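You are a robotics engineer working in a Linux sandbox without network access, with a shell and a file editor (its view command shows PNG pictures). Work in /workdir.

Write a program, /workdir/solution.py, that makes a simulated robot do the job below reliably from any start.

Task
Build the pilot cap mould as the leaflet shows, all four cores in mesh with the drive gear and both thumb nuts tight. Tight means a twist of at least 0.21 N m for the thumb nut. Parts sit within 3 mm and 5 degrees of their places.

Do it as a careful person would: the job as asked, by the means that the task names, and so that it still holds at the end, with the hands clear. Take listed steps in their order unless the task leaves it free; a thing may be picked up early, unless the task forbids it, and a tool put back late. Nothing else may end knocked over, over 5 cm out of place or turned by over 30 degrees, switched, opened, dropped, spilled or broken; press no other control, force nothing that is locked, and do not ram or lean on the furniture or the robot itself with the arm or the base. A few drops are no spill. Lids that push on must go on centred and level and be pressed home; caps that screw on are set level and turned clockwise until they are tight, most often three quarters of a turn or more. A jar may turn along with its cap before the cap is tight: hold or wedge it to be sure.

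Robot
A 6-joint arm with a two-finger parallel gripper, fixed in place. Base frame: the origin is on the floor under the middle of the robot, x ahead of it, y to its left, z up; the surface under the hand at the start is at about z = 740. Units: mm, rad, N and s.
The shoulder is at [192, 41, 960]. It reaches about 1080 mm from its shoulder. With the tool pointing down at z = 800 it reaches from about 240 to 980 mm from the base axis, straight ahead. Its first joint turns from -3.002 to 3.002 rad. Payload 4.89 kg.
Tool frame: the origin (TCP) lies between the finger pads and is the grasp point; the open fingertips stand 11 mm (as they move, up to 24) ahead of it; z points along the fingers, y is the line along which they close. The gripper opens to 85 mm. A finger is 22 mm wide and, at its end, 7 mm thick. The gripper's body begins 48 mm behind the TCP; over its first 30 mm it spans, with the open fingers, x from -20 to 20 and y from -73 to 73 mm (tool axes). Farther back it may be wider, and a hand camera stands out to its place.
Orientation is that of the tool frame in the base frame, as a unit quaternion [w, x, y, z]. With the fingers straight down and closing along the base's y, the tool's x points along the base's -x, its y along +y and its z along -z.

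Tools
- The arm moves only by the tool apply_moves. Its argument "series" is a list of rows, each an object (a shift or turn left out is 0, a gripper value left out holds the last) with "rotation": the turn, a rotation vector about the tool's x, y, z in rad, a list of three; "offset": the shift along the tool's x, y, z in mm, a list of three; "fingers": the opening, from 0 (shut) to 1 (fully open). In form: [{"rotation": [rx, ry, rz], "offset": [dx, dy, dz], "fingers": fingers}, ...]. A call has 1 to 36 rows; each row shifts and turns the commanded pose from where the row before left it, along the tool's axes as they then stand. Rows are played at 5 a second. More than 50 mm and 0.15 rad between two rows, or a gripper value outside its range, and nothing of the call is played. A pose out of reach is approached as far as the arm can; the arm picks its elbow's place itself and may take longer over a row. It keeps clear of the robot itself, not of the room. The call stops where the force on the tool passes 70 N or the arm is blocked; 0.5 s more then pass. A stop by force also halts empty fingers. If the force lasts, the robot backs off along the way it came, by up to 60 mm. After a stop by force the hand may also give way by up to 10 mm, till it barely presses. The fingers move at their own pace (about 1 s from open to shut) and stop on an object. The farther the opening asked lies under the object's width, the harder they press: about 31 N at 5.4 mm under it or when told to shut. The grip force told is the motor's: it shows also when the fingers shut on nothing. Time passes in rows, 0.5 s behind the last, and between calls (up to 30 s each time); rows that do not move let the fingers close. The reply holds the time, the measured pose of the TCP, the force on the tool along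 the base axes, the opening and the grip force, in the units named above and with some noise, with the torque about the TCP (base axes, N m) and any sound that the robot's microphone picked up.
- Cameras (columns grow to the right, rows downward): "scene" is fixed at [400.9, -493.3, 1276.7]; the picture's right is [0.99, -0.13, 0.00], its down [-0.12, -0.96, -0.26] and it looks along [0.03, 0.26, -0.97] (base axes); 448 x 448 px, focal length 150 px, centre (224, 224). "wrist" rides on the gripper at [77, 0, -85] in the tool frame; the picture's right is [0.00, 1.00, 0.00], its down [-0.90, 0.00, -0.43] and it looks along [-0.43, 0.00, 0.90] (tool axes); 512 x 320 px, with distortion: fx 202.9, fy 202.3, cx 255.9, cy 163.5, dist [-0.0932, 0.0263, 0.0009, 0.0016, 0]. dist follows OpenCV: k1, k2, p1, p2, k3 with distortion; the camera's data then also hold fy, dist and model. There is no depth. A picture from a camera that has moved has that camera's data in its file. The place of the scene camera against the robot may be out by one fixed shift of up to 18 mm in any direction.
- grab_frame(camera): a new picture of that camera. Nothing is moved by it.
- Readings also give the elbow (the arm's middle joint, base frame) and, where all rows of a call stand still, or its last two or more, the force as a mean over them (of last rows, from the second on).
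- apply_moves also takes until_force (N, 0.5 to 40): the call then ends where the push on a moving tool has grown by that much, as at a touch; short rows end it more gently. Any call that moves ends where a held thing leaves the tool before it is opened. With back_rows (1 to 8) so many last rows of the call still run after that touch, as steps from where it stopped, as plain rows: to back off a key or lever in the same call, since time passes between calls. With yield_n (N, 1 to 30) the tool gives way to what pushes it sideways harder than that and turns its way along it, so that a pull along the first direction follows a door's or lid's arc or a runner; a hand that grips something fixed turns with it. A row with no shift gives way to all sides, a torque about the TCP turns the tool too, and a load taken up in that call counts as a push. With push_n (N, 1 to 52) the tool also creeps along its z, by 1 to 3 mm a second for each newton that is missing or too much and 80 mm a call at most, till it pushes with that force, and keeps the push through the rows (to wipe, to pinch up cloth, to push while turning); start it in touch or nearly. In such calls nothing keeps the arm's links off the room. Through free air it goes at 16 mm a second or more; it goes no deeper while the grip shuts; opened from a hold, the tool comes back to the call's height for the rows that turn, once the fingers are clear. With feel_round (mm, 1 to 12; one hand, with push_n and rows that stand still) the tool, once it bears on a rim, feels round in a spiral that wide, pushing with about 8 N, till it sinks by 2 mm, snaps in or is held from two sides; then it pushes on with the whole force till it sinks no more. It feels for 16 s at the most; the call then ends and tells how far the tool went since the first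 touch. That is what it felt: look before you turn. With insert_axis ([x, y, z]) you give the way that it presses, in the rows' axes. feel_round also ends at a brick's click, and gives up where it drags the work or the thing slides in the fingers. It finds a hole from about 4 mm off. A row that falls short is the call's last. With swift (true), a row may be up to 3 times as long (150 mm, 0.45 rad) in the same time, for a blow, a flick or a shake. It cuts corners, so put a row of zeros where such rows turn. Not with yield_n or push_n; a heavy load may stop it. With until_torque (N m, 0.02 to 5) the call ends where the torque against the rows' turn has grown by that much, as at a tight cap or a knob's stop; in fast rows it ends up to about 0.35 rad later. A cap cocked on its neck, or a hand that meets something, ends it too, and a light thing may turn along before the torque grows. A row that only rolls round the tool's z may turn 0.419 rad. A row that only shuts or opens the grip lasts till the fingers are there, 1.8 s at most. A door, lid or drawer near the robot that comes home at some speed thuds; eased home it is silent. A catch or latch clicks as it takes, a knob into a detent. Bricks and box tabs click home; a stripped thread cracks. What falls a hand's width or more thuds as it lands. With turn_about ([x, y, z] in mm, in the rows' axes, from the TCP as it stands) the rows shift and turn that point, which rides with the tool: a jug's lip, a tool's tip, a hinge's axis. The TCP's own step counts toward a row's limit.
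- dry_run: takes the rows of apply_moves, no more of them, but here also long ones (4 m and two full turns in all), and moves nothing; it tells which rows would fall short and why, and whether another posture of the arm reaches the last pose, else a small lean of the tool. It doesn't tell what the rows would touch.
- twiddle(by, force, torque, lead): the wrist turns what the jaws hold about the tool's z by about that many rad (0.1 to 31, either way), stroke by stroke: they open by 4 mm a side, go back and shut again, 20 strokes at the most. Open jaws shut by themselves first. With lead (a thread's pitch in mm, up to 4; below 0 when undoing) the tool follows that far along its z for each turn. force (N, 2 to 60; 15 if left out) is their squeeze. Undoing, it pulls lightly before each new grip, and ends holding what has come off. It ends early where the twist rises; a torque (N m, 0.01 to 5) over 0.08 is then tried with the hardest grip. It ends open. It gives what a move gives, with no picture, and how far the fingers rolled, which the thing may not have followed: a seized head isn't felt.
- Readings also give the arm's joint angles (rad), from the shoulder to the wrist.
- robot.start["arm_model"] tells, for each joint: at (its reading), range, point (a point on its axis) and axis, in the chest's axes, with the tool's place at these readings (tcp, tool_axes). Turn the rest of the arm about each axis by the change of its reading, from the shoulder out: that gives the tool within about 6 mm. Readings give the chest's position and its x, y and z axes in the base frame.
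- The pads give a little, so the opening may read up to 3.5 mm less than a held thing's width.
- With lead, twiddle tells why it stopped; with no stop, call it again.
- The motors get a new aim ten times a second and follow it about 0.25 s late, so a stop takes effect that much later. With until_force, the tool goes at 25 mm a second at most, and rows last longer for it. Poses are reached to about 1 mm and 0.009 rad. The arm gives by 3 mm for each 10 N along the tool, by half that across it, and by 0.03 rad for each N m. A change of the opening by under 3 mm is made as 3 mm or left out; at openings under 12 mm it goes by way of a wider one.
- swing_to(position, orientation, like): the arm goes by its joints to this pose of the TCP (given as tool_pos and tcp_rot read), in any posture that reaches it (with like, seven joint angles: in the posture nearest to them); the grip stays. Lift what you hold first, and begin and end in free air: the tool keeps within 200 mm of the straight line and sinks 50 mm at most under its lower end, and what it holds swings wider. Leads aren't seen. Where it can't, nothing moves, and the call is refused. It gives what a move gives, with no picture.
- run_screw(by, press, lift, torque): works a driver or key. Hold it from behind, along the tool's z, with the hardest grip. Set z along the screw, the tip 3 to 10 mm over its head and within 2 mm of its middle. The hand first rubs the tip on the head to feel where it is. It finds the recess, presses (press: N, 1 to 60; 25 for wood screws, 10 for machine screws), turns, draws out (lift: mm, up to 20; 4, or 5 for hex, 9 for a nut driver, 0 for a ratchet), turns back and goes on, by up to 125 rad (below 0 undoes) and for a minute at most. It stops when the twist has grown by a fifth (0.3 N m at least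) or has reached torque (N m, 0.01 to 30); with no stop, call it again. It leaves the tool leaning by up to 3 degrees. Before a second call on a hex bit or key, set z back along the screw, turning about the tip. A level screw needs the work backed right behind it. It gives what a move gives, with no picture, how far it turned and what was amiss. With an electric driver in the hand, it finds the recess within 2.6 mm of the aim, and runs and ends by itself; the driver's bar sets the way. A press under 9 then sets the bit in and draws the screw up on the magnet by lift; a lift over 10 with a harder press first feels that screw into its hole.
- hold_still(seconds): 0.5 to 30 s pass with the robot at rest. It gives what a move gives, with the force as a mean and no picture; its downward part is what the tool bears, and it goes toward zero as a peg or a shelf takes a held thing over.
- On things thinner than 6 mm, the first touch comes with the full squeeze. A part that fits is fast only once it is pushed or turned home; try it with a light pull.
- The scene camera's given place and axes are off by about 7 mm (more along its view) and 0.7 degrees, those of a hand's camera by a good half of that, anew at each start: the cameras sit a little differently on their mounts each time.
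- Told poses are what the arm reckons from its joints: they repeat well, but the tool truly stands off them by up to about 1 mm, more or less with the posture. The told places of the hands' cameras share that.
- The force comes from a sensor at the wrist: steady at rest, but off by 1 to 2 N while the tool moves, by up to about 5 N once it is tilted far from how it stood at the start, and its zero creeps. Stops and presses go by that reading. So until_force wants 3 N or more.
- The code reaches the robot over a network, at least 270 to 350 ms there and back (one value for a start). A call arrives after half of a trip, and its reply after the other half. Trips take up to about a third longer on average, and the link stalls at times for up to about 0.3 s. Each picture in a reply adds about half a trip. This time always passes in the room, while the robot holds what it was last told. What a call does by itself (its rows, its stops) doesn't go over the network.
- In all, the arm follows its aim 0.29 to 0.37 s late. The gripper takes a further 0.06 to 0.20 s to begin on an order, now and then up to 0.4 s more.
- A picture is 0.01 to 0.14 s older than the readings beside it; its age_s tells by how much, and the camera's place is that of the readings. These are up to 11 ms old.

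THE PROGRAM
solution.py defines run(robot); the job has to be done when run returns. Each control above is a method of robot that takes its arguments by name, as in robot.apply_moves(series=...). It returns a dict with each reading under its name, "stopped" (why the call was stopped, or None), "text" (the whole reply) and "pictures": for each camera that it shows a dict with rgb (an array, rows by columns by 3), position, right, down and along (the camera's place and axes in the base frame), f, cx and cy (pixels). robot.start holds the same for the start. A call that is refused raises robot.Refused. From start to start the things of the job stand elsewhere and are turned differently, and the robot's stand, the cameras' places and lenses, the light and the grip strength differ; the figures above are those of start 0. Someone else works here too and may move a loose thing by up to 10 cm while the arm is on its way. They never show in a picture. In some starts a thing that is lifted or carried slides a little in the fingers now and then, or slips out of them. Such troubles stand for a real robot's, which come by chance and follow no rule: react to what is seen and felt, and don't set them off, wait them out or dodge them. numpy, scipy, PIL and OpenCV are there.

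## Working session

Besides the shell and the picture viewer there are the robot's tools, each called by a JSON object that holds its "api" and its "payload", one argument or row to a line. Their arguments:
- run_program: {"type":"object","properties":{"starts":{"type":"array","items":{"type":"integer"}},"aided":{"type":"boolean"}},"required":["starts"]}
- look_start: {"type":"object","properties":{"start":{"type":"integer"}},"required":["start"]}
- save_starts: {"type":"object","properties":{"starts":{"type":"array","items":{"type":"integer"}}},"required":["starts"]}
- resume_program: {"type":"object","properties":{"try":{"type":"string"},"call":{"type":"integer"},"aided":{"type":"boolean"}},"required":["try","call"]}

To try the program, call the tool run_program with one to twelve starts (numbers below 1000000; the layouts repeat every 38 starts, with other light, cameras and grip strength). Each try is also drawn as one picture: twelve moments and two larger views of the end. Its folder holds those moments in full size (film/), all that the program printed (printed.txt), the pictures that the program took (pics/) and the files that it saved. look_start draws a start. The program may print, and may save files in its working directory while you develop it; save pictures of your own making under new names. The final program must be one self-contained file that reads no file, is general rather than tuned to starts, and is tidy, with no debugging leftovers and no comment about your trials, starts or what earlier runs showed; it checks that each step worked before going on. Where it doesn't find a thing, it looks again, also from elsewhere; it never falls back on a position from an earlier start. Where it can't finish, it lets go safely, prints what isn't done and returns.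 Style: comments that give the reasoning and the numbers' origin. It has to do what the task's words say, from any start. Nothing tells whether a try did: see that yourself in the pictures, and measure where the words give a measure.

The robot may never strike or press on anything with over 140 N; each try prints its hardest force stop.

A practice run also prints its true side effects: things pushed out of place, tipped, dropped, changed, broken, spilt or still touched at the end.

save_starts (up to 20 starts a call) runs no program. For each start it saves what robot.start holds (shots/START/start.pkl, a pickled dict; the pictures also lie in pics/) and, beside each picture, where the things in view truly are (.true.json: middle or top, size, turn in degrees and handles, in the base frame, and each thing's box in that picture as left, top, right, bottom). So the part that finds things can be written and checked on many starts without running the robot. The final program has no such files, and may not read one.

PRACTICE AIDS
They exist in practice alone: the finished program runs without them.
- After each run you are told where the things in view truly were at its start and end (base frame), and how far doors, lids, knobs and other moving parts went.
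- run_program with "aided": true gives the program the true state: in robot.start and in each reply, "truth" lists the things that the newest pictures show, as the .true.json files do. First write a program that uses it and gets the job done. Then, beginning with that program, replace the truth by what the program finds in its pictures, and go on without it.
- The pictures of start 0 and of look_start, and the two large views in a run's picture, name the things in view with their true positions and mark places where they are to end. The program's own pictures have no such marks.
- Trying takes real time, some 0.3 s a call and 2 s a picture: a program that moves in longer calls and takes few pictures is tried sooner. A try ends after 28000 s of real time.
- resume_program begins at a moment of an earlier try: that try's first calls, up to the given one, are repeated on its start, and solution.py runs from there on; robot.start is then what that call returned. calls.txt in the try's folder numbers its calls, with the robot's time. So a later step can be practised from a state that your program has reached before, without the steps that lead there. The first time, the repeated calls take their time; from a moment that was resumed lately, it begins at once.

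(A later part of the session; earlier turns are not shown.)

```bash
cd /workdir; sed -n 420,520p src/f_job.py; cat src/z_dev.py; cat build.py; cat ed.py; cat t16.py; cat src/a_base.py
```

```text
        return False

    def find_fallen(self, part):
        """Looks under the place where a part was last, and if need be all over."""
        known = len(self.scene.loose(part.kind))
        if part.kind != 'plate':
            self.look_at(at_height(part.middle, self.scene.floor_under(part.middle) + 15), 200, 3)
        if len(self.scene.loose(part.kind)) <= known:
            self.survey()

    def build_in(self, seat, entry):
        """One try to fill a seat."""
        strays = [t for t in self.scene.loose() if self.scene.on_mould(t)]
        if strays:
            self.move_aside(strays[0])
        if not self.fetch(seat.kind):
            return False
        fast = True
        if self.bring_over(seat, entry):
            if seat.kind == 'nut':
                fast = self.screw_on(seat)
            elif self.insert(seat, entry):
                self.let_go()
        self.rise()
        if self.arm.held is None:
            return self.check(seat, fast)
        self.put_down()
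        return False

    def recover(self, seat):
        """Finds the part that has slipped out of the fingers; tells whether it fell into its seat."""
        lost, self.arm.held = self.arm.load, None
        log('DROPPED', lost.kind, lost.middle.round(), self.arm.reply['stopped'])  #DEV
        print(f'A {lost.kind} has slipped out of the fingers.')
        self.rise()
        if lost.kind == seat.kind and apart(lost.foot, seat.foot) < 8:
            return self.check(seat, seat.kind != 'nut')
        self.find_fallen(lost)
        return False

    def fill(self, seat, entry):
        """Tries till a seat is filled.  Standing a fallen part up takes up to three tries of its own."""
        dropped = False
        for _ in range(24):
            try:
                if self.recover(seat) if dropped else self.build_in(seat, entry):
                    return
                dropped = False
            except Dropped:
                dropped = True
        raise Stuck(f'a {seat.kind} could not be built in')

    def build(self):
        self.get_bearings()
        mould = self.scene.mould
        for kind, places, height, entry in STEPS:
            for x, y in places:
                seat = Thing(kind, mould.point((x, y, height)), mould.axes, fixed=True)
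                was = self.scene.loose('plate')[:1] if kind == 'plate' else []
                self.fill(seat, entry)
                self.scene.things.append(seat)
                self.done.append(kind)
                for plate in was:                       # a nut may have lain under it
                    self.look_at(plate.middle, plate.reach + 40, 3)

    def leave(self):
        """Lets go of what is held, as low as can be, and lifts the hand clear."""
        if self.arm.held is not None:
            try:
                self.put_down()
            except (Stuck, Dropped):
                self.arm.held = None
                self.lower(250, 5)
                self.let_go()
        self.rise()
        self.arm.shift(60 * UP - 40 * heading(polar(self.arm.aim[0])[1]))


def run(robot):
    job = Job(robot)
    try:
        job.build()
        print('The mould is built and both thumb nuts are tight.')
    except Exception as trouble:                        # whatever went wrong, the hand has to let go
        log(_tb.format_exc())  #DEV
        left = [f'{count - job.done.count(kind)} {kind}' for kind, count in PARTS.items()
                if job.done.count(kind) < count]
        print(f'Stopped: {trouble}. Not built in: {", ".join(left)}.')
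    job.leave()


import pickle as _pickle, sys as _sys, time as _time, traceback as _tb
_LOG = open('log.txt', 'w') if __name__ != 'sol' else _sys.stdout
VERBOSE = [True]
_TRUTH, _META, _LAST = [], [], {}
_KIND = {'bronze bush': 'bush', 'geared core': 'core', 'drive gear': 'gear', 'guide pillar': 'pillar', 'black spacer': 'spacer', 'stripper plate': 'plate', 'thumb nut': 'nut', 'core holder': 'holder', 'plate rest': 'rest', 'leaflet': 'leaflet'}
np.set_printoptions(suppress=True, linewidth=200)
def log(*a):
    if VERBOSE[0]:
        print(*a, file=_LOG, flush=True)
def off(thing):
    for truth in _TRUTH[::-1][:25]:
        L = [t for t in truth if _KIND.get(t['name']) == thing.kind and norm(np.array(t['centre']) - thing.middle) < 25]
        if L:
            t = min(L, key=lambda t: norm(np.array(t['centre']) - thing.middle))
            return 'ERR %s t%d' % ((thing.middle - t['centre']).round(1), t['tilt'])
    return 'ERR none' if _TRUTH else ''
def record(view, held):
    _META.append(dict(tcp=view.tcp, axes=view.tool_axes, opening=view.opening, truth=_LAST.get('truth'), call=_LAST['call'],
                      held=None if held is None else (held.kind, held.foot, held.axes), error=_LAST['job'].camera_error, green=_LAST['job'].green,
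                      things=[] if _LAST['job'].scene is None else [(t.kind, t.foot, t.axes, t.fixed) for t in _LAST['job'].scene.things]))
    log('   pic', len(_META) - 1, 'call', _LAST['call'], '' if held is None else 'held ' + off(carried(held, (view.tcp, view.tool_axes))))
_DEV = dict(carry=0.0, drop=0.0, jam=False, count={})
def inject_drop(job):
    arm = job.arm; kind = arm.held.kind; rng = np.random.default_rng(int(abs(arm.pose[0][0]) * 1000 + arm.reply['t'] * 10))
    if _DEV['count'].get(kind, 0) < 1 + (kind in ('nut', 'pillar')) and sum(_DEV['count'].values()) < 6 and rng.random() < _DEV['drop'] * (1 if PARTS[kind] < 4 else 0.4):
        _DEV['count'][kind] = _DEV['count'].get(kind, 0) + 1
        yaw, lean = yaw_and_lean(arm.aim[1]); lean = rng.uniform(0.0, 0.5) * (kind != 'plate') * heading(rng.uniform(0, 6.3))[:2]
        goal = (arm.aim[0] - rng.uniform(0, 60) * heading(polar(arm.aim[0])[1]) - UP * rng.uniform(0, 40) * 0, attitude(yaw, lean))
        if arm_joints(goal) is not None: arm.move(goal)
        log('INJECT', kind); arm.play([], opening=arm.width + 15, still=2); arm.reply['stopped'] = 'dev'
        raise Dropped
def inject_carry(job, way):
    arm = job.arm
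    if way is None or arm.held is None or not _DEV['carry'] or _sys._getframe(2).f_code.co_name != 'bring_over': return
    kind = arm.held.kind; rng = np.random.default_rng(int(abs(arm.pose[0][0]) * 1000 + arm.reply['t'] * 10))
    if _DEV['count'].get(kind, 0) < 1 and sum(_DEV['count'].values()) < 3 and rng.random() < _DEV['carry'] * {'bush': .3, 'gear': 1, 'core': .5, 'pillar': 1, 'spacer': 1, 'plate': 1, 'nut': 1.5}[kind]:
        _DEV['count'][kind] = 1
        fine = through(arm.aim, *way, step=10); near = [i for i, p in enumerate(fine) if apart(p[0], way[-1][0]) < 130]
        stop = fine[rng.choice(near)]; n = min(range(len(way)), key=lambda i: norm(way[i][0] - stop[0]))
        arm.play(way[:n]); arm.move(stop)
        log('INJECT', kind, ((arm.load.middle - job.scene.mould.foot) @ job.scene.mould.axes).round()); arm.play([], opening=arm.width + 8, still=2); arm.reply['stopped'] = 'dev'
        raise Dropped
class _Proxy:
    def __init__(s, robot): s._r = robot; _LAST['call'] = 0
    def __getattr__(s, name):
        f = getattr(s._r, name)
        if name in ('start', 'Refused'): return f
        def call(**kw):
            r = f(**kw); _LAST['call'] += 1
            if r.get('truth'): _TRUTH.append(r['truth']); _LAST['truth'] = r['truth']
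            known = ('t', 'tool_pos', 'tcp_rot', 'force', 'mean force', 'ft_torque', 'opening', 'grasp_force', 'joint angles', 'elbow', 'chest position', 'chest axes', "joints allow a turn about the tool's z of", 'fingers rolled', 'strokes', 'stopped')
            odd = [l for l in r['text'].split('\n') if l.split(':')[0] not in known and not l.startswith('stopped')]
            if odd and name != 'grab_frame': log('   NOTE', odd)
            return r
        return call
_run, _init = run, Job.__init__
def _init2(self, robot): _init(self, robot); _LAST['job'] = self
Job.__init__ = _init2
def run(robot):
    t0 = _time.process_time()
    try: _run(_Proxy(robot))
    except Exception: log(_tb.format_exc()); print(_tb.format_exc()[-600:])
    finally:
        log('cpu', round(_time.process_time() - t0))
        _pickle.dump(dict(meta=_META, table=None if _LAST['job'].scene is None else np.packbits(_LAST['job'].scene.table)), open('meta.pkl', 'wb'))
import glob,sys,re
dev = len(sys.argv)>1 and sys.argv[1]=='dev'
s=''.join(open(f).read() for f in sorted(glob.glob('/workdir/src/[a-y]_*.py')))
if dev: s+=open('/workdir/src/z_dev.py').read()
else: s=''.join(l for l in s.splitlines(True) if not l.rstrip().endswith('#DEV'))
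open('/workdir/'+(sys.argv[2] if len(sys.argv)>2 else 'solution.py'),'w').write(s)
def sub(f,a,b):
    f='/workdir/src/'+f; s=open(f).read(); assert s.count(a)==1,(f,a,s.count(a)); open(f,'w').write(s.replace(a,b))
def block(f,a,b,new):
    f='/workdir/src/'+f; s=open(f).read(); assert s.count(a)==1,(f,a,s.count(a)); i=s.index(a); j=s.index(b,i+1) if b else len(s); open(f,'w').write(s[:i]+new+s[j:])
from sol import *
import pickle,re
res=pickle.load(open('runs/027_start168/dry.pkl','rb'))
print(res[2][5][:500])
ok,bad=[],[]
for d,lean,side,z,poses,text in res:
    short={int(a):b for a,b in re.findall(r"row (\d+): ([^;]*)",text)}
    first=min(short) if short else 99
    for i,p in enumerate(poses):
        w,m,c,e=arm_joints(p); ah=heading(arm_heading(p))
        rec=((m-SHOULDER)@ah,m[2],c[0],c[1],m[0],m[1],np.degrees(d),lean,side)
        if i+2<first: ok.append(rec)
        elif i+2==first: bad.append(rec+(short[first][:40],))
ok=np.array(ok); print(len(ok),len(bad))
for b in sorted(bad,key=lambda b:-b[1])[::max(1,len(bad)//28)]: print(np.round(b[:6]),b[6:9],b[9])
print('max out of bad by z', [(z,max([round(b[0]) for b in bad if z<=b[1]<z+20],default=None)) for z in range(780,980,20)])
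print('min out of ok by z', [(z,min([round(b[0]) for b in ok if z<=b[1]<z+20],default=None)) for z in range(780,980,20)])
"""Builds the pilot cap mould: bushes, drive gear, cores, pillars, spacers, plate, thumb nuts.

Everything on the table is modelled by a few cylinders and blocks.  The models are fitted to the
hand camera's pictures, and the same models tell which grasps and ways are clear.
Units are mm, rad, N and s, in the base frame unless said otherwise.
"""
from dataclasses import dataclass, field, replace
from functools import lru_cache
from itertools import product

import cv2
import numpy as np
from scipy.optimize import least_squares, minimize
from scipy.spatial.transform import Rotation

TABLE = 740.0                   # height of the table top, as the task gives it
UP = np.array([0.0, 0.0, 1.0])


# ---------------------------------------------------------------- small geometry

def rot(vector):
    return cv2.Rodrigues(np.asarray(vector, float))[0]


def rotvec(matrix):
    return Rotation.from_matrix(matrix).as_rotvec()


def norm(v):
    return float(np.linalg.norm(v))


def unit(v):
    return v / norm(v)


def wrap(angle):
    return (angle + np.pi) % (2 * np.pi) - np.pi


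def heading(angle):
    return np.array([np.cos(angle), np.sin(angle), 0.0])


def at_height(point, z):
    return np.array([point[0], point[1], z])


def apart(a, b):
    """Distance as seen from above."""
    return float(np.hypot(a[0] - b[0], a[1] - b[1]))


def ramp(value, low, high):
    return np.clip((value - low) / (high - low), 0, 1)


def turn_onto(a, b):
    """The shortest rotation that takes unit vector a to unit vector b."""
    axis = np.cross(a, b)
    if norm(axis) < 1e-9:
        return np.eye(3) if a @ b > 0 else rot(np.pi * unit(np.cross(a, [0.6, 0.8, 0.01])))
    return rot(unit(axis) * np.arctan2(norm(axis), a @ b))
```

```bash
cd /workdir; cat src/b_models.py; cat src/d_scene.py
```

```text
# ---------------------------------------------------------------- models of the things

# How well each material agrees with the five colour classes of a pixel:
#                  green warm  blue  dark  light
MATERIALS = {
    'table':      (1.0,  0.0,  0.0,  0.2,  0.0),
    'beyond':     (0.8,  0.3,  0.5,  1.0,  1.0),    # floor and furniture past the table's edge
    'bronze':     (0.1,  0.9,  0.0,  0.9,  0.15),    # a flank mirrors the table and looks dark olive
    'golden':     (0.0,  1.0,  0.0,  0.1,  0.15),    # a bronze or brass end face
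    'wood':       (0.0,  1.0,  0.0,  0.5,  0.1),
    'shade':      (1.0,  0.0,  0.0,  0.9,  0.0),    # the table close to a large thing
    'black':      (0.2,  0.1,  0.1,  1.0,  0.5),
    'matt':       (0.1,  0.0,  0.1,  1.0,  0.9),    # a black end face catches the light
    'teeth':      (0.3,  0.2,  0.1,  1.0,  0.6),
    'hole':       (0.1,  0.3,  0.1,  1.0,  0.2),
    'chrome':     (0.95, 0.95, 0.95, 0.9,  1.0),    # a flank mirrors whatever is round it
    'steel':      (0.4,  0.3,  0.3,  0.7,  1.0),    # the same flank when the part lies
    'bright':     (0.1,  0.0,  0.0,  0.2,  1.0),    # a chrome end face mirrors the ceiling
    'grey':       (0.0,  0.0,  0.0,  0.4,  1.0),
    'flank':      (0.8,  0.3,  0.3,  1.0,  1.0),    # the mould's sides
    'blue':       (0.0,  0.0,  1.0,  0.3,  0.0),
    'gap':        (1.0,  1.0,  0.2,  1.0,  1.0),    # what shows through a hole in the plate
    'paper':      (0.1,  1.0,  1.0,  0.8,  1.0),
}
# What a surface looks like when its part lies on its side: end faces then mirror the table.
SIDEWAYS = {'chrome': 'steel', 'bright': 'steel', 'golden': 'bronze', 'matt': 'black', 'black': 'matt'}
MATERIAL = {name: i for i, name in enumerate(MATERIALS)}
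AGREEMENT = np.array(list(MATERIALS.values()), np.float32)


@dataclass
class Rod:
    """A cylinder along a thing's z axis.  With low == high it is a mark on a face."""
    low: float
    high: float
    radius: float
    material: str
    x: float = 0.0
    y: float = 0.0

    def bounds(self):
        return (np.array([self.x - self.radius, self.y - self.radius, self.low]),
                np.array([self.x + self.radius, self.y + self.radius, self.high]))

    def distance(self, points):
        side = np.hypot(points[..., 0] - self.x, points[..., 1] - self.y) - self.radius
        end = np.maximum(self.low - points[..., 2], points[..., 2] - self.high)
        return np.hypot(np.maximum(side, 0), np.maximum(end, 0)) + np.minimum(np.maximum(side, end), 0)

    def hit(self, eye, ray):
        """For each ray: how far inside the outline it passes, and at what depth it enters."""
        x, y, dx, dy = eye[0] - self.x, eye[1] - self.y, ray[0], ray[1]
        dz = np.where(np.abs(ray[2]) < 1e-4, np.float32(1e-4), ray[2])
        a, b = (self.low - eye[2]) / dz, (self.high - eye[2]) / dz
        first, last = np.minimum(a, b), np.maximum(a, b)
        flat = dx * dx + dy * dy + 1e-8
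        nearest = -(x * dx + y * dy) / flat
        t = np.clip(nearest, first, last)
        off = np.sqrt((x + t * dx) ** 2 + (y + t * dy) ** 2) + 1e-4
        slant = (t - nearest) * flat / (off * dz)       # an end face is seen foreshortened
        half_chord = np.sqrt(np.maximum((self.radius ** 2 - off * off) / flat + (t - nearest) ** 2, 0))
        depth = np.clip(nearest - half_chord, first, last)
        return (self.radius - off) / np.sqrt(1 + slant * slant), depth


@dataclass
class Block:
    """A box in a thing's axes.  With a ridge it narrows upward to that x, like a tent."""
    low: tuple
    high: tuple
    material: str
    ridge: float = None

    def bounds(self):
        return np.array(self.low, float), np.array(self.high, float)

    def __post_init__(self):
        low, high = self.bounds()
        self.normals, self.offsets = np.vstack([np.eye(3), -np.eye(3)]), np.r_[high, -low]
        if self.ridge is not None:
            for face, foot in ((0, at_height(high, low[2])), (3, low)):
                self.normals[face] = unit(self.normals[face] * (high - low)[2] + UP * abs(foot[0] - self.ridge))
                self.offsets[face] = self.normals[face] @ foot

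    def distance(self, points):
        out = points @ self.normals.T - self.offsets
        return np.sqrt((np.maximum(out, 0) ** 2).sum(-1)) + np.minimum(out.max(-1), 0)

    def hit(self, eye, ray):
        normals = self.normals.astype(np.float32)
        along = normals @ ray
        along[np.abs(along) < 1e-5] = 1e-5
        t = (self.offsets.astype(np.float32)[:, None] - normals @ eye) / along
        enter, leave = np.where(along < 0, t, -1e6).max(0), np.where(along > 0, t, 1e6).min(0)
        return (leave - enter) / 2.5, enter             # the chord grows about that fast at an edge


def slab(half_x, half_y, low, high, material, x=0.0, y=0.0):
    return Block((x - half_x, y - half_y, low), (x + half_x, y + half_y, high), material)


def marks(z, material, places):
    return [Rod(z + 0.1, z + 0.1, radius, material, x, y) for x, y, radius in places]


def face(z, radius, material, bore=None, down=False):
    """An end face or shoulder, a hair outside its cylinder."""
    out = -0.1 if down else 0.1
    return [Rod(z + k * out, z + k * out, r, m) for k, r, m in ((1, radius, material), (2, bore, 'hole')) if r]


# Sizes are measured on close pictures of the parts.  A thing's origin is the middle of its foot.
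# The cores stand 42.5 mm from the middle: module 2.5 and 20 + 14 teeth.
CORE_SEATS = [(30.05, 30.05), (30.05, -30.05), (-30.05, 30.05), (-30.05, -30.05)]
PILLAR_SEATS = [(48.0, 82.0), (-48.0, -82.0)]
STUDS = [(0.0, 82.0), (0.0, -82.0)]
MOULD_HOLES = [(x, y, 11.3) for x, y in CORE_SEATS] + [(x, y, 8.3) for x, y in PILLAR_SEATS]
PLATE_HOLES = ([(x, y, 14.0) for x, y in CORE_SEATS] + [(x, y, 8.6) for x, y in PILLAR_SEATS]
               + [(x, y, 4.8) for x, y in STUDS])
GROOVES = (65.5, 81.0)          # a pillar's two upper oil grooves; the third is at its middle
HOLDER_HOLES = [(x, y, 8.0) for x in (-32.0, 32.0) for y in (-60.0, 0.0, 60.0)]
SHAPES = {
    'bush': [Rod(0, 20, 11, 'bronze'), Rod(20, 28, 15, 'bronze'), *face(28, 15, 'golden', 7),
             *face(20, 15, 'golden', down=True), *face(0, 11, 'golden', 7, down=True)],
    'gear': [Rod(0, 12, 26, 'bronze'), *face(12, 22, 'golden'), Rod(12, 26, 12, 'bronze'),
             *face(26, 12, 'golden', 5), *face(0, 22, 'golden', 5, down=True)],
    'core': [Rod(0, 24, 6.5, 'chrome'), Rod(24, 36, 18, 'teeth'), Rod(36, 76, 12.2, 'chrome'),
             Rod(76, 80, 10, 'chrome'), *face(80, 10.5, 'bright'), *face(0, 6, 'bright', down=True)],
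    'pillar': [Rod(0, 97, 8, 'chrome'), Rod(97, 100, 6.8, 'bright'), *face(100, 6.5, 'bright')],
    'spacer': [Rod(0, 38, 12, 'black'), *face(38, 12, 'matt', 4.5)],
    'nut': [Rod(0, 6, 8, 'bronze'), Rod(6, 16, 14, 'bronze'), *face(16, 14, 'golden', 3.6),
            *face(6, 14, 'golden', down=True), *face(0, 8, 'golden', 4, down=True)],
    'plate': [slab(64, 98, 0, 9, 'blue'), *marks(9, 'gap', PLATE_HOLES), Rod(9, 37, 11, 'chrome'),
              *face(37, 11, 'bright')],
    'mould': [slab(70, 130, 0, 8, 'flank'), slab(70, 105, 8, 27.9, 'flank'), slab(70, 105, 27.9, 28, 'grey'),
              *marks(28, 'hole', MOULD_HOLES), Rod(28, 37, 10, 'chrome'), Rod(37, 61, 5, 'chrome'),
              *[Rod(28, 84, 4, 'chrome', x, y) for x, y in STUDS]],
    'holder': [slab(60, 95, 0, 4, 'hole'), slab(60, 95, 4, 28, 'wood')],
    'rest': [slab(9, 66, 0, 18, 'wood'), slab(70, 9, 0, 18, 'wood', y=-57), slab(70, 9, 0, 18, 'wood', y=57)],
    'leaflet': [Block((-97, -211, 0), (102, 211, 267), 'paper', ridge=50)],
}


@lru_cache(None)
def extent(kind):
    """Middle and radius of a ball round a kind of thing, in its own axes."""
    corners = np.array([solid.bounds() for solid in SHAPES[kind]])
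    low, high = corners[:, 0].min(0), corners[:, 1].max(0)
    if all(isinstance(solid, Rod) for solid in SHAPES[kind]):
        return (low + high) / 2, float(np.hypot(high[0], (high - low)[2] / 2))
    return (low + high) / 2, norm(high - low) / 2


@dataclass(eq=False)
class Thing:
    kind: str
    foot: np.ndarray
    axes: np.ndarray = field(default_factory=lambda: np.eye(3))
    fixed: bool = False         # built in, or part of the furniture

    @property
    def axis(self):
        return self.axes[:, 2]

    @property
    def tilt(self):
        return float(np.arctan2(np.hypot(*self.axis[:2]), self.axis[2]))

    @property
    def middle(self):
        return self.point(extent(self.kind)[0])

    @property
    def reach(self):
        return extent(self.kind)[1]

    def point(self, local):
        return self.foot + np.asarray(local, float) @ self.axes.T

    def moved(self, shift=(0, 0, 0), turn=(0, 0, 0)):
        """A copy, turned about its middle and shifted."""
        spin, middle = rot(turn), self.middle
        return replace(self, foot=middle + shift + spin @ (self.foot - middle), axes=spin @ self.axes)

    def tilted(self, tilt):
        """A copy with its axis that far from upright, toward the same side."""
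        side = heading(np.arctan2(self.axis[1], self.axis[0]))
        return self.moved(turn=(tilt - self.tilt) * np.cross(UP, side))

    def distance(self, points):
        local = (points - self.foot) @ self.axes
        return np.min([s.distance(local) for s in SHAPES[self.kind] if s.low != s.high], axis=0)

    def spine(self, count=5):
        return self.foot + np.linspace(0.1, 0.9, count)[:, None] * self.axis * 2 * extent(self.kind)[0][2]

    def span(self):
        """Heights of the lowest and the highest point."""
        up, ends = self.axes[2], []
        for solid in SHAPES[self.kind]:
            low, high = solid.bounds()
            half = (high - low) / 2
            if isinstance(solid, Rod):
                size = solid.radius * np.hypot(up[0], up[1]) + half[2] * abs(up[2])
            else:
                size = half @ np.abs(up)
            ends += [up @ (low + half) - size, up @ (low + half) + size]
        return self.foot[2] + min(ends), self.foot[2] + max(ends)

    def resting(self, z=TABLE):
        """A copy whose lowest point is at that height."""
        return replace(self, foot=self.foot + UP * (z - self.span()[0]))


# The gripper, in tool axes.  Its fingers swing on links 57.5 mm long, so the tips move forward as
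# they shut: 11 mm ahead of the TCP when open, 24 mm when shut, as the task says.
def tips_ahead(opening):
    return 11 + np.sqrt(57.5 ** 2 - (37 - (85.4 - opening) / 2) ** 2) - 44.2


def gripper_blocks(opening):
    """Fingers and palm.  A finger thickens away from its tip, as measured on its pictures."""
    tip, inner = tips_ahead(opening), opening / 2
    blocks = [slab(20, 42, -80, -48, 'black')]
    for back, front, half_x, near, far in ((20, 0, 11, inner, inner + 9),
                                           (37, 20, 12, inner, inner + 15),
                                           (45, 37, 20, inner, inner + 26),
                                           (tip + 80, 45, 20, min(inner, 30), max(inner + 32, 62))):
        for side in (1, -1):
            blocks.append(slab(half_x, (far - near) / 2, tip - back, tip - front, 'black', y=side * (near + far) / 2))
    return blocks


# ---------------------------------------------------------------- what is on the table

PARTS = {'bush': 4, 'gear': 1, 'core': 4, 'pillar': 2, 'spacer': 2, 'plate': 1, 'nut': 2}
# The tilts at which each part can lie on a flat top, from its sizes.  A core rests on its teeth
# and its top end, a bush on its flange and its foot, the gear on its rim or on teeth and hub.
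LYING = {'bush': (1.37, np.pi), 'gear': (np.pi / 2, 2.39, np.pi), 'core': (1.75, np.pi), 'pillar': (np.pi / 2,),
         'spacer': (np.pi / 2,), 'nut': (np.pi / 2, np.pi)}
LEANING = {'core': (0.45, 0.9, 2.3), 'pillar': (0.5, 1.05)}     # long parts may lean on something
SAME_BOTH_WAYS = ('pillar', 'spacer')                           # in outline, when they lie
LOOK_ALIKES = {kind: group for group in (('bush', 'gear', 'nut'), ('core', 'pillar', 'spacer')) for kind in group}
PRESENT = 0.22                  # least support of a thing that is really there


def biggest(mask):
    count, labels, stats, _ = cv2.connectedComponentsWithStats(np.uint8(mask))
    return labels == 1 + np.argmax(stats[1:, cv2.CC_STAT_AREA]) if count > 1 else np.zeros(mask.shape, bool)


def hull(mask):
    corners = cv2.convexHull(cv2.findNonZero(np.uint8(mask))) if mask.any() else None
    return mask if corners is None else cv2.fillConvexPoly(np.zeros(mask.shape, np.uint8), corners, 1) > 0


def footprints(kind, chart, yaws):
    """For each heading, the place where a kind's footprint covers most of a chart; best first."""
    half = int(extent(kind)[1] / CELL) + 1
    x, y = np.mgrid[-half:half + 1, -half:half + 1] * CELL
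    found = []
    for yaw in yaws:
        thing = Thing(kind, np.zeros(3), rot(yaw * UP), kind != 'plate')
        stamp = thing.distance(np.dstack([x, y, np.full_like(x, 3)])) < 0
        score = cv2.filter2D(np.float32(chart), -1, np.float32(stamp), borderType=cv2.BORDER_CONSTANT)
        row, column = np.unravel_index(np.argmax(score), score.shape)
        found.append((score[row, column], replace(thing, foot=np.array([MAP_X[row], MAP_Y[column], TABLE]))))
    return [thing for _, thing in sorted(found, key=lambda f: -f[0])]


def alike(a, b):
    """Whether two parts of a kind have much the same attitude."""
    cosine = a.axis @ b.axis
    return (abs(cosine) if a.kind in SAME_BOTH_WAYS else cosine) > 0.85


def grooves_on_top(views, pillar):
    """Whether a lying pillar is taken the right way round: its grooves show as thin dark lines."""
    along, dips = np.arange(0, 100.1, 0.5), 0
    for view in views:
        side = unit(np.cross(pillar.axis, view.eye - pillar.middle))
        ring = [8 * (np.cos(a) * np.cross(side, pillar.axis) + np.sin(a) * side) for a in np.arange(-0.6, 0.61, 0.2)]
        points = pillar.foot + along[:, None, None] * pillar.axis + ring
        level = view.sample(np.float32(view.rgb).mean(2), points).mean(1, keepdims=True)
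        dip = cv2.morphologyEx(level, cv2.MORPH_BLACKHAT, np.ones((9, 1), np.uint8)) / (level + 20)
        dips = dips + dip[:, 0] * view.sample(np.float32(view.free), points).min(1)
    upper, lower = (sum(d[np.abs(along - z) < 4.5].max() for z in GROOVES) for d in (dips, dips[::-1]))
    log('   grooves', round(upper, 2), round(lower, 2))  #DEV
    return upper >= lower


def collar_shows(views, nut):
    """Whether a flat nut is upside down, which hardly changes its outline.

    The bore then opens 6 mm above the wide golden face, so a slanted view shifts the two apart.
    The collar's own face takes a third off that shift.
    """
    x, y = np.mgrid[-22:22.1:0.5, -22:22.1:0.5]
    points, radius = at_height(nut.middle, nut.span()[1]) + np.dstack([x, y, 0 * x]), np.hypot(x, y)
    shifts, slants = 0.0, 0.0
    for view in views:
        redness = view.sample(np.float32(view.rgb), points) @ (1, 0, -0.5)
< truncated lines 305-369 >
...alse
            elif abs(support) > 0.05 + slack or apart(thing.middle, centre) < 15:   # else the views tell nothing of it
                self.things.remove(thing)
        known = list(self.things)
        self.find_parts(views, self.table & (np.linalg.norm(map_points(centre[2]) - centre, axis=2) < radius))
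        for thing in self.loose():
            if thing.kind != 'plate' and (thing not in known or apart(thing.middle, centre) < 15):
                self.reconsider(views, thing)
        return True

    def refit(self, sight, thing):
        """A known thing's pose from new views.  A plain pose is kept unless a free one is clearly better."""
        if thing.kind == 'plate':
            return sight.fit_free(sight.fit_free(thing, 4, 0.04), 1.5, 0.015)
        if thing.fixed:
            return sight.slide(thing, 4, 0.03)
        tilt = min((0.0, *LYING[thing.kind]), key=lambda t: abs(t - thing.tilt))
        plain = thing.tilted(tilt)
        if thing.tilt > 0.01:
            plain = plain.resting(self.floor_under(thing.middle))
        plain = sight.slide(plain, 3, 0.08 if 0 < tilt < 3 else None)
        if tilt == 0 and any(apart(hole, plain.foot) < 6 for hole in self.holder_holes()):
            return plain
        free = sight.fit_free(thing if abs(tilt - thing.tilt) > 0.05 else plain)
        differs = free.axis @ plain.axis < np.cos(0.08) or abs(free.middle[2] - plain.middle[2]) > 4.5
        propped = min(other.distance(free.point(part_skin(free.kind))).min() for other in self.others(thing)) < 10
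        better = sight.gain(free) > sight.gain(plain) + 0.05 * sight.area(plain) or not self.has_room(plain, thing)
        log('   free', thing.kind, np.degrees(free.tilt).round(1), (free.middle - plain.middle).round(1), round((sight.gain(free) - sight.gain(plain)) / (sight.area(plain) + 1), 3), propped)  #DEV
        return free if differs and propped and better else plain

    def on_mould(self, thing):
        return thing.middle[2] > TABLE + 20 and self.mould.distance(at_height(thing.middle, TABLE + 20)) < 0

    def camouflage(self, thing):
        """The support that a part lacks through no fault of its own.

        A pillar in the holder shows little but its top, and a core by the mould is steel on steel.
        """
        if thing.kind == 'pillar':
            return 0.17 * (thing.tilt < 0.2 and any(apart(hole, thing.foot) < 8 for hole in self.holder_holes()))
        return 0.2 * (thing.kind == 'core' and self.mould.distance(at_height(thing.middle, TABLE + 20)) < 45)

    def holder_holes(self):
        holder = self.first('holder')
        return [] if holder is None else [holder.point((x, y, 6)) for x, y, _ in HOLDER_HOLES]

    def guesses(self, views, kind, height, things):
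        """Places for a large thing, from its colour seen from above; the likeliest first."""
        points = map_points(TABLE + height)
        shares, _ = from_above(views, [view.classes[..., :3] for view in views], points)
        green, warm, blue = np.moveaxis(shares, 2, 0)
        chart = {'leaflet': 0.8 - 3 * green - 2 * np.maximum(warm, blue), 'plate': blue - green,
                 'holder': warm - green, 'rest': warm - 0.3 * green}[kind]
        taken = np.any([t.distance(points) < 3 for t in things], axis=0)
        yaws = np.arange(-0.8, 0.81, 0.1) if kind == 'leaflet' else np.arange(0, np.pi, 0.1)    # it faces the robot
        return footprints(kind, np.where(self.table & ~taken, chart, 0), yaws)

    def find_large(self, views):
        """The leaflet, the holder and the plate, which lies low down or may have fallen on the mould."""
        for kind, height in (('leaflet', 3), ('holder', 25), ('plate', 22), ('plate', 95)):
            if self.first(kind) is not None:
                continue
            thing = self.guesses(views, kind, height, self.things)[0]
            if kind == 'plate':
                thing = thing.resting(TABLE + height - 9)
            for step, margin in ((12, 60), (3, 15)):
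                sight = self.sight(views, thing, margin, 16000)
                thing = (sight.fit_free(thing, step, step / 120, 0.1) if kind == 'plate'
                         else sight.slide(thing, step, step / 120, 0.1))
            log('large', kind, thing.foot.round(), round(sight.support(thing), 2))  #DEV
            if sight.support(thing) > (0.45 if kind == 'plate' else PRESENT):
                self.things.append(thing)

    def find_rest(self, views):
        """The plate's rest.  It may be nearly hidden, so many guesses compete with its last place.

        Small parts are left out, since its bars may have been taken for some.
        """
        last = self.first('rest')
        others = [t for t in self.others(last) if t.fixed or t.kind == 'plate']
        guesses = self.guesses(views, 'rest', 16, others)
        guesses += [Thing('rest', at_height(plate.foot, TABLE), turn_onto(plate.axis, UP) @ plate.axes, True)
                    for plate in self.loose('plate')]
        whole = Sight(views, self.mould.foot, np.inf, others, self.table, 60000)
        fits = []
        for guess in sorted(guesses, key=whole.gain)[-4:] + [last] * (last is not None):
            sight = Sight(views, guess.middle, guess.reach + 50, others, self.table, 16000)
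            fits.append(sight.slide(guess, 8, 0.08, 0.05) if sight.area(guess) > 2000 else guess)
        stayed = None if last is None else fits[-1]     # it is seldom moved, so that place has a head start
        best = max(fits, key=lambda t: whole.gain(t) + (0.1 * whole.area(t) + 800) * (t is stayed))
        log('large rest', best.foot.round(), round(whole.support(best), 2), round(whole.area(best)), off(best))  #DEV
        self.things = self.others(last) + [best] * (whole.support(best) > 0.1 or last is not None)

    def floor_under(self, point):
        """Height of the table, or of the flat thing on it, under a point."""
        heights = np.arange(TABLE + 90, TABLE, -1.0)
        column = np.c_[np.tile(point[:2], (len(heights), 1)), heights]
        inside = np.any([t.distance(column) <= 0.01 for t in self.things if t.fixed or t.kind == 'plate'], axis=0)
        return heights[np.argmax(inside)] if inside.any() else TABLE

    def surprises(self, views, region):
        """Points where the views agree that there is something that no known thing accounts for."""
        if not region.any():
            return []
        rows, columns = np.nonzero(region)
        window = np.s_[rows.min():rows.max() + 1, columns.min():columns.max() + 1]
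        images = []                                     # per pixel: its oddness, and the height of what is known there
        for view in views:
            sight = Sight([view], view.eye + view.axes[2], 2, self.things, self.table, 42000)
            images.append(np.zeros(sight.chosen[0].shape + (2,), np.float32))
            heights = sight.eye[2] + sight.ray[2] * sight.depth
            images[-1][sight.chosen[0]] = np.c_[ramp(sight.value, 0.75, 0.35), heights]
        found = []
        for z in TABLE + np.array([12, 30, 48, 80, 106]):      # flanges, teeth, and the tops of cores and pillars
            layers = (cv2.resize(np.dstack([image[..., 0], np.ones_like(image[..., 0])]) * (image[..., 1:] < z),
                                 views[0].rgb.shape[1::-1], interpolation=cv2.INTER_NEAREST) for image in images)
            points = map_points(z)[window]
            shares, _ = from_above(views, layers, points)
            shares = cv2.filter2D(np.float32(shares), -1, np.float32(disc(9) / disc(9).sum()))
            chart = shares[..., 0] / (shares[..., 1] + 0.1) * region[window]
            peaks = (chart > 0.3) & (chart == cv2.dilate(chart, disc(15)))
            found += zip(chart[peaks], points[peaks])
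        return [point for _, point in sorted(found, key=lambda f: -f[0])]

    def poses(self, sight, point, kinds, lying):
        """Parts of those kinds fitted to what shows at a point: upright, and in each way they can lie."""
        floor = self.floor_under(point)
        upright = [Thing(kind, at_height(point, floor)) for kind in kinds if kind != 'pillar' or lying]
        upright += [Thing(kind, hole) for hole in self.holder_holes() if apart(hole, point) < 25
                    for kind in kinds if kind in ('pillar', 'core')]
        fits = [sight.slide(thing, 6, fine=0.1) for thing in upright]
        for kind in kinds if lying else ():
            for tilt in LYING[kind] + LEANING.get(kind, ()):
                guesses = [Thing(kind, np.zeros(3), rot(yaw * UP) @ rot((0, tilt, 0)))
                           for yaw in (np.arange(12) * np.pi / 6 if tilt < 3 else [0])]
                guesses = [t.moved(at_height(point - t.middle + shift * t.axis, 0)).resting(floor)
                           for t in guesses for shift in ((-25, 0, 25) if t.reach > 35 and tilt < 3 else (0,))]
                for guess in sorted(guesses, key=sight.merit)[-2 if guesses[0].reach > 35 else -1:]:
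                    fits.append(sight.slide(guess, 6, 0.2 if tilt < 3 else None, 0.1))
                if tilt in LYING[kind] and tilt < 3 and kind not in SAME_BOTH_WAYS:
                    fits.append(sight.slide(fits[-1].moved(turn=np.pi * UP), 4, 0.2, 0.1))
            if kind in LEANING:
                likeliest = max((t for t in fits if t.kind == kind and t.tilt > 0.01), key=sight.merit)
                fits.append(sight.fit_free(likeliest, 4, 0.15, 0.1))
        return fits

    def credit(self, sight, thing, instead_of=None, upright=0.08):
        """A part's merit in the views, less what speaks against it beforehand.

        The doubts are shares of its pixels.  Close up, the true pose leads the next by 0.1 to 0.4.
        """
        if not self.has_room(thing, instead_of):
            return -np.inf
        refuted = sum(t.kind == thing.kind and alike(t, thing) and norm(t.middle - thing.middle) < 12
                      for t in self.refuted)
        doubt = upright * (thing.tilt > 0.01) + 0.08 * (self.lacking(thing.kind, instead_of) <= 0) + 0.1 * refuted
        return sight.merit(thing) - doubt * sight.area(thing)

    def explain(self, views, point, plain_only):
        """The part that best accounts for what the views show at a point, if any does."""
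        near = sorted((v for v in views if v.shows(point)), key=lambda v: norm(v.eye - point))[:5]
        if not near or min(t.distance(point) for t in self.things) < 2:
            return None
        if np.mean(Sight(near, point, 7, self.things, self.table).value < 0.55) < 0.25:
            return None                                 # a part found meanwhile accounts for it
        middle = at_height(point, (self.floor_under(point) + point[2]) / 2 + 15)
        sight = Sight(near, middle, 85, self.things, self.table, 7000)
        best = max(self.poses(sight, point, LYING, not plain_only), key=lambda t: self.credit(sight, t))
        if best.tilt > 0.01:
            best = self.refit(sight, best)
        surplus = self.lacking(best.kind) <= 0
        log('plain' if plain_only else 'explain', point.round(), best.kind, best.foot.round(), round(best.tilt, 2), 'sup', round(sight.support(best), 2), round(sight.merit(best) / (sight.gain(best) + 1e-6), 2), round(sight.area(best)), round(self.leftover(sight, best), 2), 'surplus' * surplus)  #DEV
        needed = 0.45 if surplus else (0.3 if plain_only else PRESENT) - self.camouflage(best)
        if not self.has_room(best) or sight.support(best) < needed:
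            return None
        crowded = best.kind in ('core', 'spacer') and self.leftover(sight, best) > 0.3
        return None if plain_only and (surplus or crowded or sight.merit(best) < 0.6 * sight.gain(best)) else best

    def reconsider(self, views, thing):
        """Lets a part's look-alikes, in all their poses, compete with it."""
        sight = self.sight(views, thing, 35)
        rivals = [t for t in self.poses(sight, thing.middle, LOOK_ALIKES[thing.kind], True)
                  if t.kind != thing.kind or not alike(t, thing)]
        best = max([thing] + rivals, key=lambda t: self.credit(sight, t, thing, 0.02))
        log('   reconsider', thing.kind, round(thing.tilt, 2), thing.middle.round(), [(t.kind, round(t.tilt, 2), round(self.credit(sight, t, thing, 0.02) / (sight.area(thing) + 1), 2)) for t in sorted([thing] + rivals, key=lambda t: -self.credit(sight, t, thing, 0.02))[:2]], 'CHANGED' * (best is not thing))  #DEV
        if best is not thing and sight.support(best) + self.camouflage(best) > PRESENT:
            thing.kind, thing.foot, thing.axes = best.kind, best.foot, best.axes
            fitted = self.refit(self.sight(views, thing, 15, 12000), thing)
            thing.foot, thing.axes = fitted.foot, fitted.axes
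        if (thing.kind == 'pillar' and thing.tilt > 0.3 and not grooves_on_top(views, thing)
                or thing.kind == 'nut' and np.sin(thing.tilt) < 0.2 and collar_shows(views, thing) != (thing.tilt > 1)):
            flipped = thing.moved(turn=np.pi * thing.axes[:, 0])
            thing.foot, thing.axes = flipped.foot, flipped.axes

    def has_room(self, thing, instead_of=None):
        """Whether a part could be there at all.  Its foot may stand in a hole."""
        spine = thing.spine()[2 if thing.tilt < 0.2 else 0:]
        return all(other.distance(spine).min() > (1 if other.fixed else 4) for other in self.others(thing, instead_of))

    @staticmethod
    def leftover(sight, thing):
        """How much stays unaccounted for close round a thing, as a share of its own pixels."""
        value, _, shown = sight.paint(thing, mirror=1.0)
        offset = np.float32(thing.middle)[:, None] - sight.eye
        close = (offset ** 2).sum(0) - (offset * sight.ray).sum(0) ** 2 < (thing.reach + 12) ** 2
        return float(np.sum(close & (value < 0.4)) / (np.sum(shown) + 1))

    def find_parts(self, views, region):
        """Adds the parts that the views show in a region: the plain ones first, then the puzzles."""
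        points = self.surprises(views, region)
        for plain_only in (True, False):
            for point in points:
                thing = self.explain(views, point, plain_only)
                if thing is not None:
                    self.things.append(thing)

    def free_spots(self, reach, near):
        """Places on the table that may have room for a part and the hand; roomy and handy ones first."""
        inner = cv2.erode(np.uint8(self.table), disc(max(reach, 90))) > 0
        points = map_points(TABLE + 10)[::8, ::8][inner[::8, ::8]]
        radius = np.hypot(points[:, 0] - SHOULDER[0], points[:, 1])
        room = np.min([t.distance(points) for t in self.things], axis=0)
        cost = (np.linalg.norm(points - near, axis=1) + 12 * np.maximum(reach + 90 - room, 0)
                + 5 * np.maximum(np.abs(radius - 560) - 110, 0))
        return [at_height(points[i], TABLE) for i in np.argsort(cost)
                if room[i] > min(reach + 25, 70) and 330 < radius[i] < 880]
```

```bash
cd /workdir; python3 build.py dev sol.py; python3 t16.py
```

```text
would fall short: row 12, 13, 14, 15, 16, 17 (row 12: the arm would meet the robot's body; short by 15.0 mm and 0.0 rad; no clear posture reaches the last pose from here; it does with the tool turned by [0.035, 0.489, -0.175] rad about the base axes)
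1811 23
[ 361.  980.  -65. -338.   60. -385.] (np.float64(-85.0), 0.5, 0.7) the arm would meet the robot's body
[ 228.  957.  -10. -217.  117. -258.] (np.float64(-85.0), 0.5, 0) the arm would meet the robot's body
[ 340.  956.  -64. -316.   60. -365.] (np.float64(-85.0), 0.5, 0.7) the arm would meet the robot's body
[ 351.  937.  -87. -319.   34. -375.] (np.float64(-85.0), 0.75, 0.7) the arm would meet the robot's body
[ 228.  932.  -10. -217.  117. -258.] (np.float64(-85.0), 0.5, 0) the arm would meet the robot's body
[ 228.  915.  -12. -217.  115. -258.] (np.float64(-65.0), 0.95, 0.7) the arm would meet the robot's body
[ 330.  913.  -86. -297.   34. -355.] (np.float64(-85.0), 0.75, 0.7) the arm would meet the robot's body
[ 231.  902.  -13. -219.  113. -262.] (np.float64(-85.0), 0.75, 0) the arm would meet the robot's body
[ 228.  890.  -12. -217.  115. -258.] (np.float64(-65.0), 0.95, 0.7) the arm would meet the robot's body
[ 231.  877.  -13. -219.  113. -262.] (np.float64(-85.0), 0.75, 0) the arm would meet the robot's body
[ 259.  857.  165. -237.  287. -183.] (np.float64(-65.0), 0.95, -0.7) the arm would meet the robot's body
[ 239.  857.   76. -238.  209. -230.] (np.float64(-85.0), 0.95, -0.7) the arm would meet the robot's body
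[ 210.  853.  192. -163.  296.  -80.] (np.float64(-25.0), 0.95, 0) the arm would meet the robot's body
[ 255.  852.  -18. -242.  109. -283.] (np.float64(-85.0), 0.95, 0) the arm would meet the robot's body
[ 255.  852.   69. -255.  203. -250.] (np.float64(-65.0), 0.95, 0) the arm would meet the robot's body
[ 277.  851.  170. -254.  293. -201.] (np.float64(-45.0), 0.95, 0) the arm would meet the robot's body
[ 279.  832.  173. -255.  295. -201.] (np.float64(-65.0), 0.95, -0.7) the arm would meet the robot's body
[ 259.  832.   77. -259.  211. -250.] (np.float64(-85.0), 0.95, -0.7) the arm would meet the robot's body
[ 219.  832.  211. -158.  308.  -66.] (np.float64(-45.0), 0.95, -0.7) the arm would meet the robot's body
[ 233.  827.  211. -177.  313.  -90.] (np.float64(-25.0), 0.95, 0) the arm would meet the robot's body
[ 255.  827.   69. -255.  203. -250.] (np.float64(-65.0), 0.95, 0) the arm would meet the robot's body
[ 277.  826.  -19. -265.  109. -303.] (np.float64(-85.0), 0.95, 0) the arm would meet the robot's body
[ 277.  826.  170. -254.  293. -201.] (np.float64(-45.0), 0.95, 0) the arm would meet the robot's body
max out of bad by z [(780, None), (800, None), (820, 279), (840, 277), (860, 231), (880, 228), (900, 330), (920, 351), (940, 340), (960, None)]
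min out of ok by z [(780, None), (800, None), (820, 187), (840, 199), (860, 209), (880, 224), (900, 224), (920, 222), (940, 222), (960, 235)]
```

```bash
cd /workdir; cat tc.py; cat t15.py | head -40; cat brief.py; cat lint.py
```

```text
# chain test: can every lying pose be stood up?
from off import *
sol.VERBOSE[0]=False
R=Run('014_start9'); sc=R.scene(30); sc.things=[t for t in sc.things if t.fixed]
start=(np.array([500,-200,950.]),attitude(0)); rng=np.random.default_rng(0)
for kind in sys.argv[1:]:
  for tilt in LYING[kind]:
    res=[]
    for r,a in ((330,-0.3),(620,-0.9),(800,-0.75),(950,-0.6)):
      for yaw in (0,1.57,3.14) if tilt<3 else (0,):
        p=Thing(kind,np.zeros(3),rot((a+yaw)*UP)@rot((0,tilt,0))); p=p.moved(SHOULDER+r*heading(a)-p.middle).resting(); out=''
        for n in range(4):
            g=plan_grasp(p,start,sc.things)
            if g is None: out+='G!'; break
            if p.tilt<0.01 and g.pose[1][2,2]<-0.999: break
            held=in_hand(p,g.pose); held=held.moved(turn=rotvec(turn_onto(held.axis,unit(held.axis*(1,0,1))))); held=held.moved((0,-held.middle[1],0))
            pl=next(plan_put_down(held,g.width,sc,p.middle),None)
            out+='%d'%round(np.degrees(np.arccos(np.clip(-g.pose[1][:,2]@p.axis,-1,1))))
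            if pl is None: out+='P!'; break
            out+='>%d '%round(np.degrees(pl[2])); p=carried(held,pl[0]).tilted(pl[2]).resting()
        else: out+='LOOP'
        res.append('%d/%d:%s'%(r,yaw,out.strip()))
    print(kind,round(np.degrees(tilt)),' | '.join(res),flush=True)
import pickle,time,sys,os; os.system('python3 build.py dev sol.py')
from sol import *
for run,i,kind in eval(sys.argv[1]):
    m=pickle.load(open(f'runs/{run}/meta.pkl','rb'))['meta'][i]
    things=[Thing(k,f,a,x) for k,f,a,x in m['things']]
    for p in things:
        if p.kind==kind and not p.fixed:
            t=time.time(); r=plan_push(p,[o for o in things if o is not p],[]); print(run,p.middle.round(),np.degrees(p.tilt).round(),None if r is None else ([q[0].round() for q in r[0]],r[1].round()),round(time.time()-t,1))
import sys,re
# one compact line of events per run
for run in sys.argv[1:]:
    out=[]
    for l in open(f'/workdir/runs/{run}/log.txt'):
        w=l.split()
        if l.startswith('pick'): out.append('P'+w[1][:2]+('' if w[w.index('swing')+1]=='0.0' else '/'+w[w.index('swing')+1][:-2]))
        elif l.startswith('inspect'): out.append('i')
        elif l.startswith('seated'): out.append('✓' if w[2]=='True' else '✗')
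        elif l.startswith('put down'): out.append('put')
        elif l.startswith('   pushed'): out.append('~')
        elif l.startswith('   lowered') and '(0, 0)' not in l: out.append('k')
        elif l.startswith('   missed'): out.append('MISS')
        elif l.startswith('   blocked'): out.append('BLOCK')
        elif 'CHANGED' in l: out.append('CH')
        elif l.startswith('   no route'): out.append('NOROUTE')
        elif l.startswith('   NOTE'): out.append('NOTE')
        elif l.startswith(('DROPPED','search','make room','Traceback','SLID','EVENT')): out.append(('inj' if w[-1]=='dev' else w[0])+(':'+w[1] if len(w)>1 else ''))
        elif l.startswith('cpu'): out.append(l.strip())
    print(run,' '.join(out).replace('i P','P').replace(' ✓','✓').replace(' ~','~').replace(' NOTE','').replace('015_start',''))
import ast,sys,collections,re
src=open(sys.argv[1]).read(); tree=ast.parse(src)
loads=collections.Counter()
for n in ast.walk(tree):
    if isinstance(n,ast.Name) and isinstance(n.ctx,ast.Load): loads[n.id]+=1
    if isinstance(n,ast.Attribute) and isinstance(n.ctx,ast.Load): loads[n.attr]+=1
for n in ast.walk(tree):
    if isinstance(n,(ast.FunctionDef,ast.ClassDef)) and not loads[n.name] and not n.name.startswith('__'): print('unused def',n.name,n.lineno)
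    if isinstance(n,(ast.Import,ast.ImportFrom)):
        for a in n.names:
            if not loads[a.asname or a.name]: print('unused import',a.name)
    if isinstance(n,ast.Attribute) and isinstance(n.ctx,ast.Store) and not loads[n.attr]: print('unused attr',n.attr,n.lineno)
for n in tree.body:
    if isinstance(n,ast.Assign):
        for t in ast.walk(n):
            if isinstance(t,ast.Name) and isinstance(t.ctx,ast.Store) and not loads[t.id] and t.id!='_': print('unused global',t.id)
defined={n.name for n in tree.body if isinstance(n,(ast.FunctionDef,ast.ClassDef))}|{t.id for n in tree.body if isinstance(n,ast.Assign) for t in ast.walk(n) if isinstance(t,ast.Name) and isinstance(t.ctx,ast.Store)}|{a.asname or a.name for n in tree.body if isinstance(n,(ast.Import,ast.ImportFrom)) for a in n.names}
import builtins
for f in ast.walk(tree):
    if isinstance(f,ast.FunctionDef):
        st={t.id for t in ast.walk(f) if isinstance(t,ast.Name) and isinstance(t.ctx,ast.Store)}|{a.arg for g in ast.walk(f) if isinstance(g,ast.arguments) for a in g.args+g.kwonlyargs+[x for x in (g.vararg,g.kwarg) if x]}
        ld={t.id for t in ast.walk(f) if isinstance(t,ast.Name) and isinstance(t.ctx,ast.Load)}
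        for x in st-ld-{'_','self'}: print('unused local',f.name,x)
        inner={g.name for g in ast.walk(f) if isinstance(g,ast.FunctionDef)}|{h.name for h in ast.walk(f) if isinstance(h,ast.ExceptHandler)}
        if f in tree.body or any(f in c.body for c in tree.body if isinstance(c,ast.ClassDef)):
            for x in ld-st-defined-inner-set(dir(builtins)): print('undefined',f.name,x)
for i,l in enumerate(src.split('\n'),1):
    if len(l)>120: print('long',i,len(l))
```

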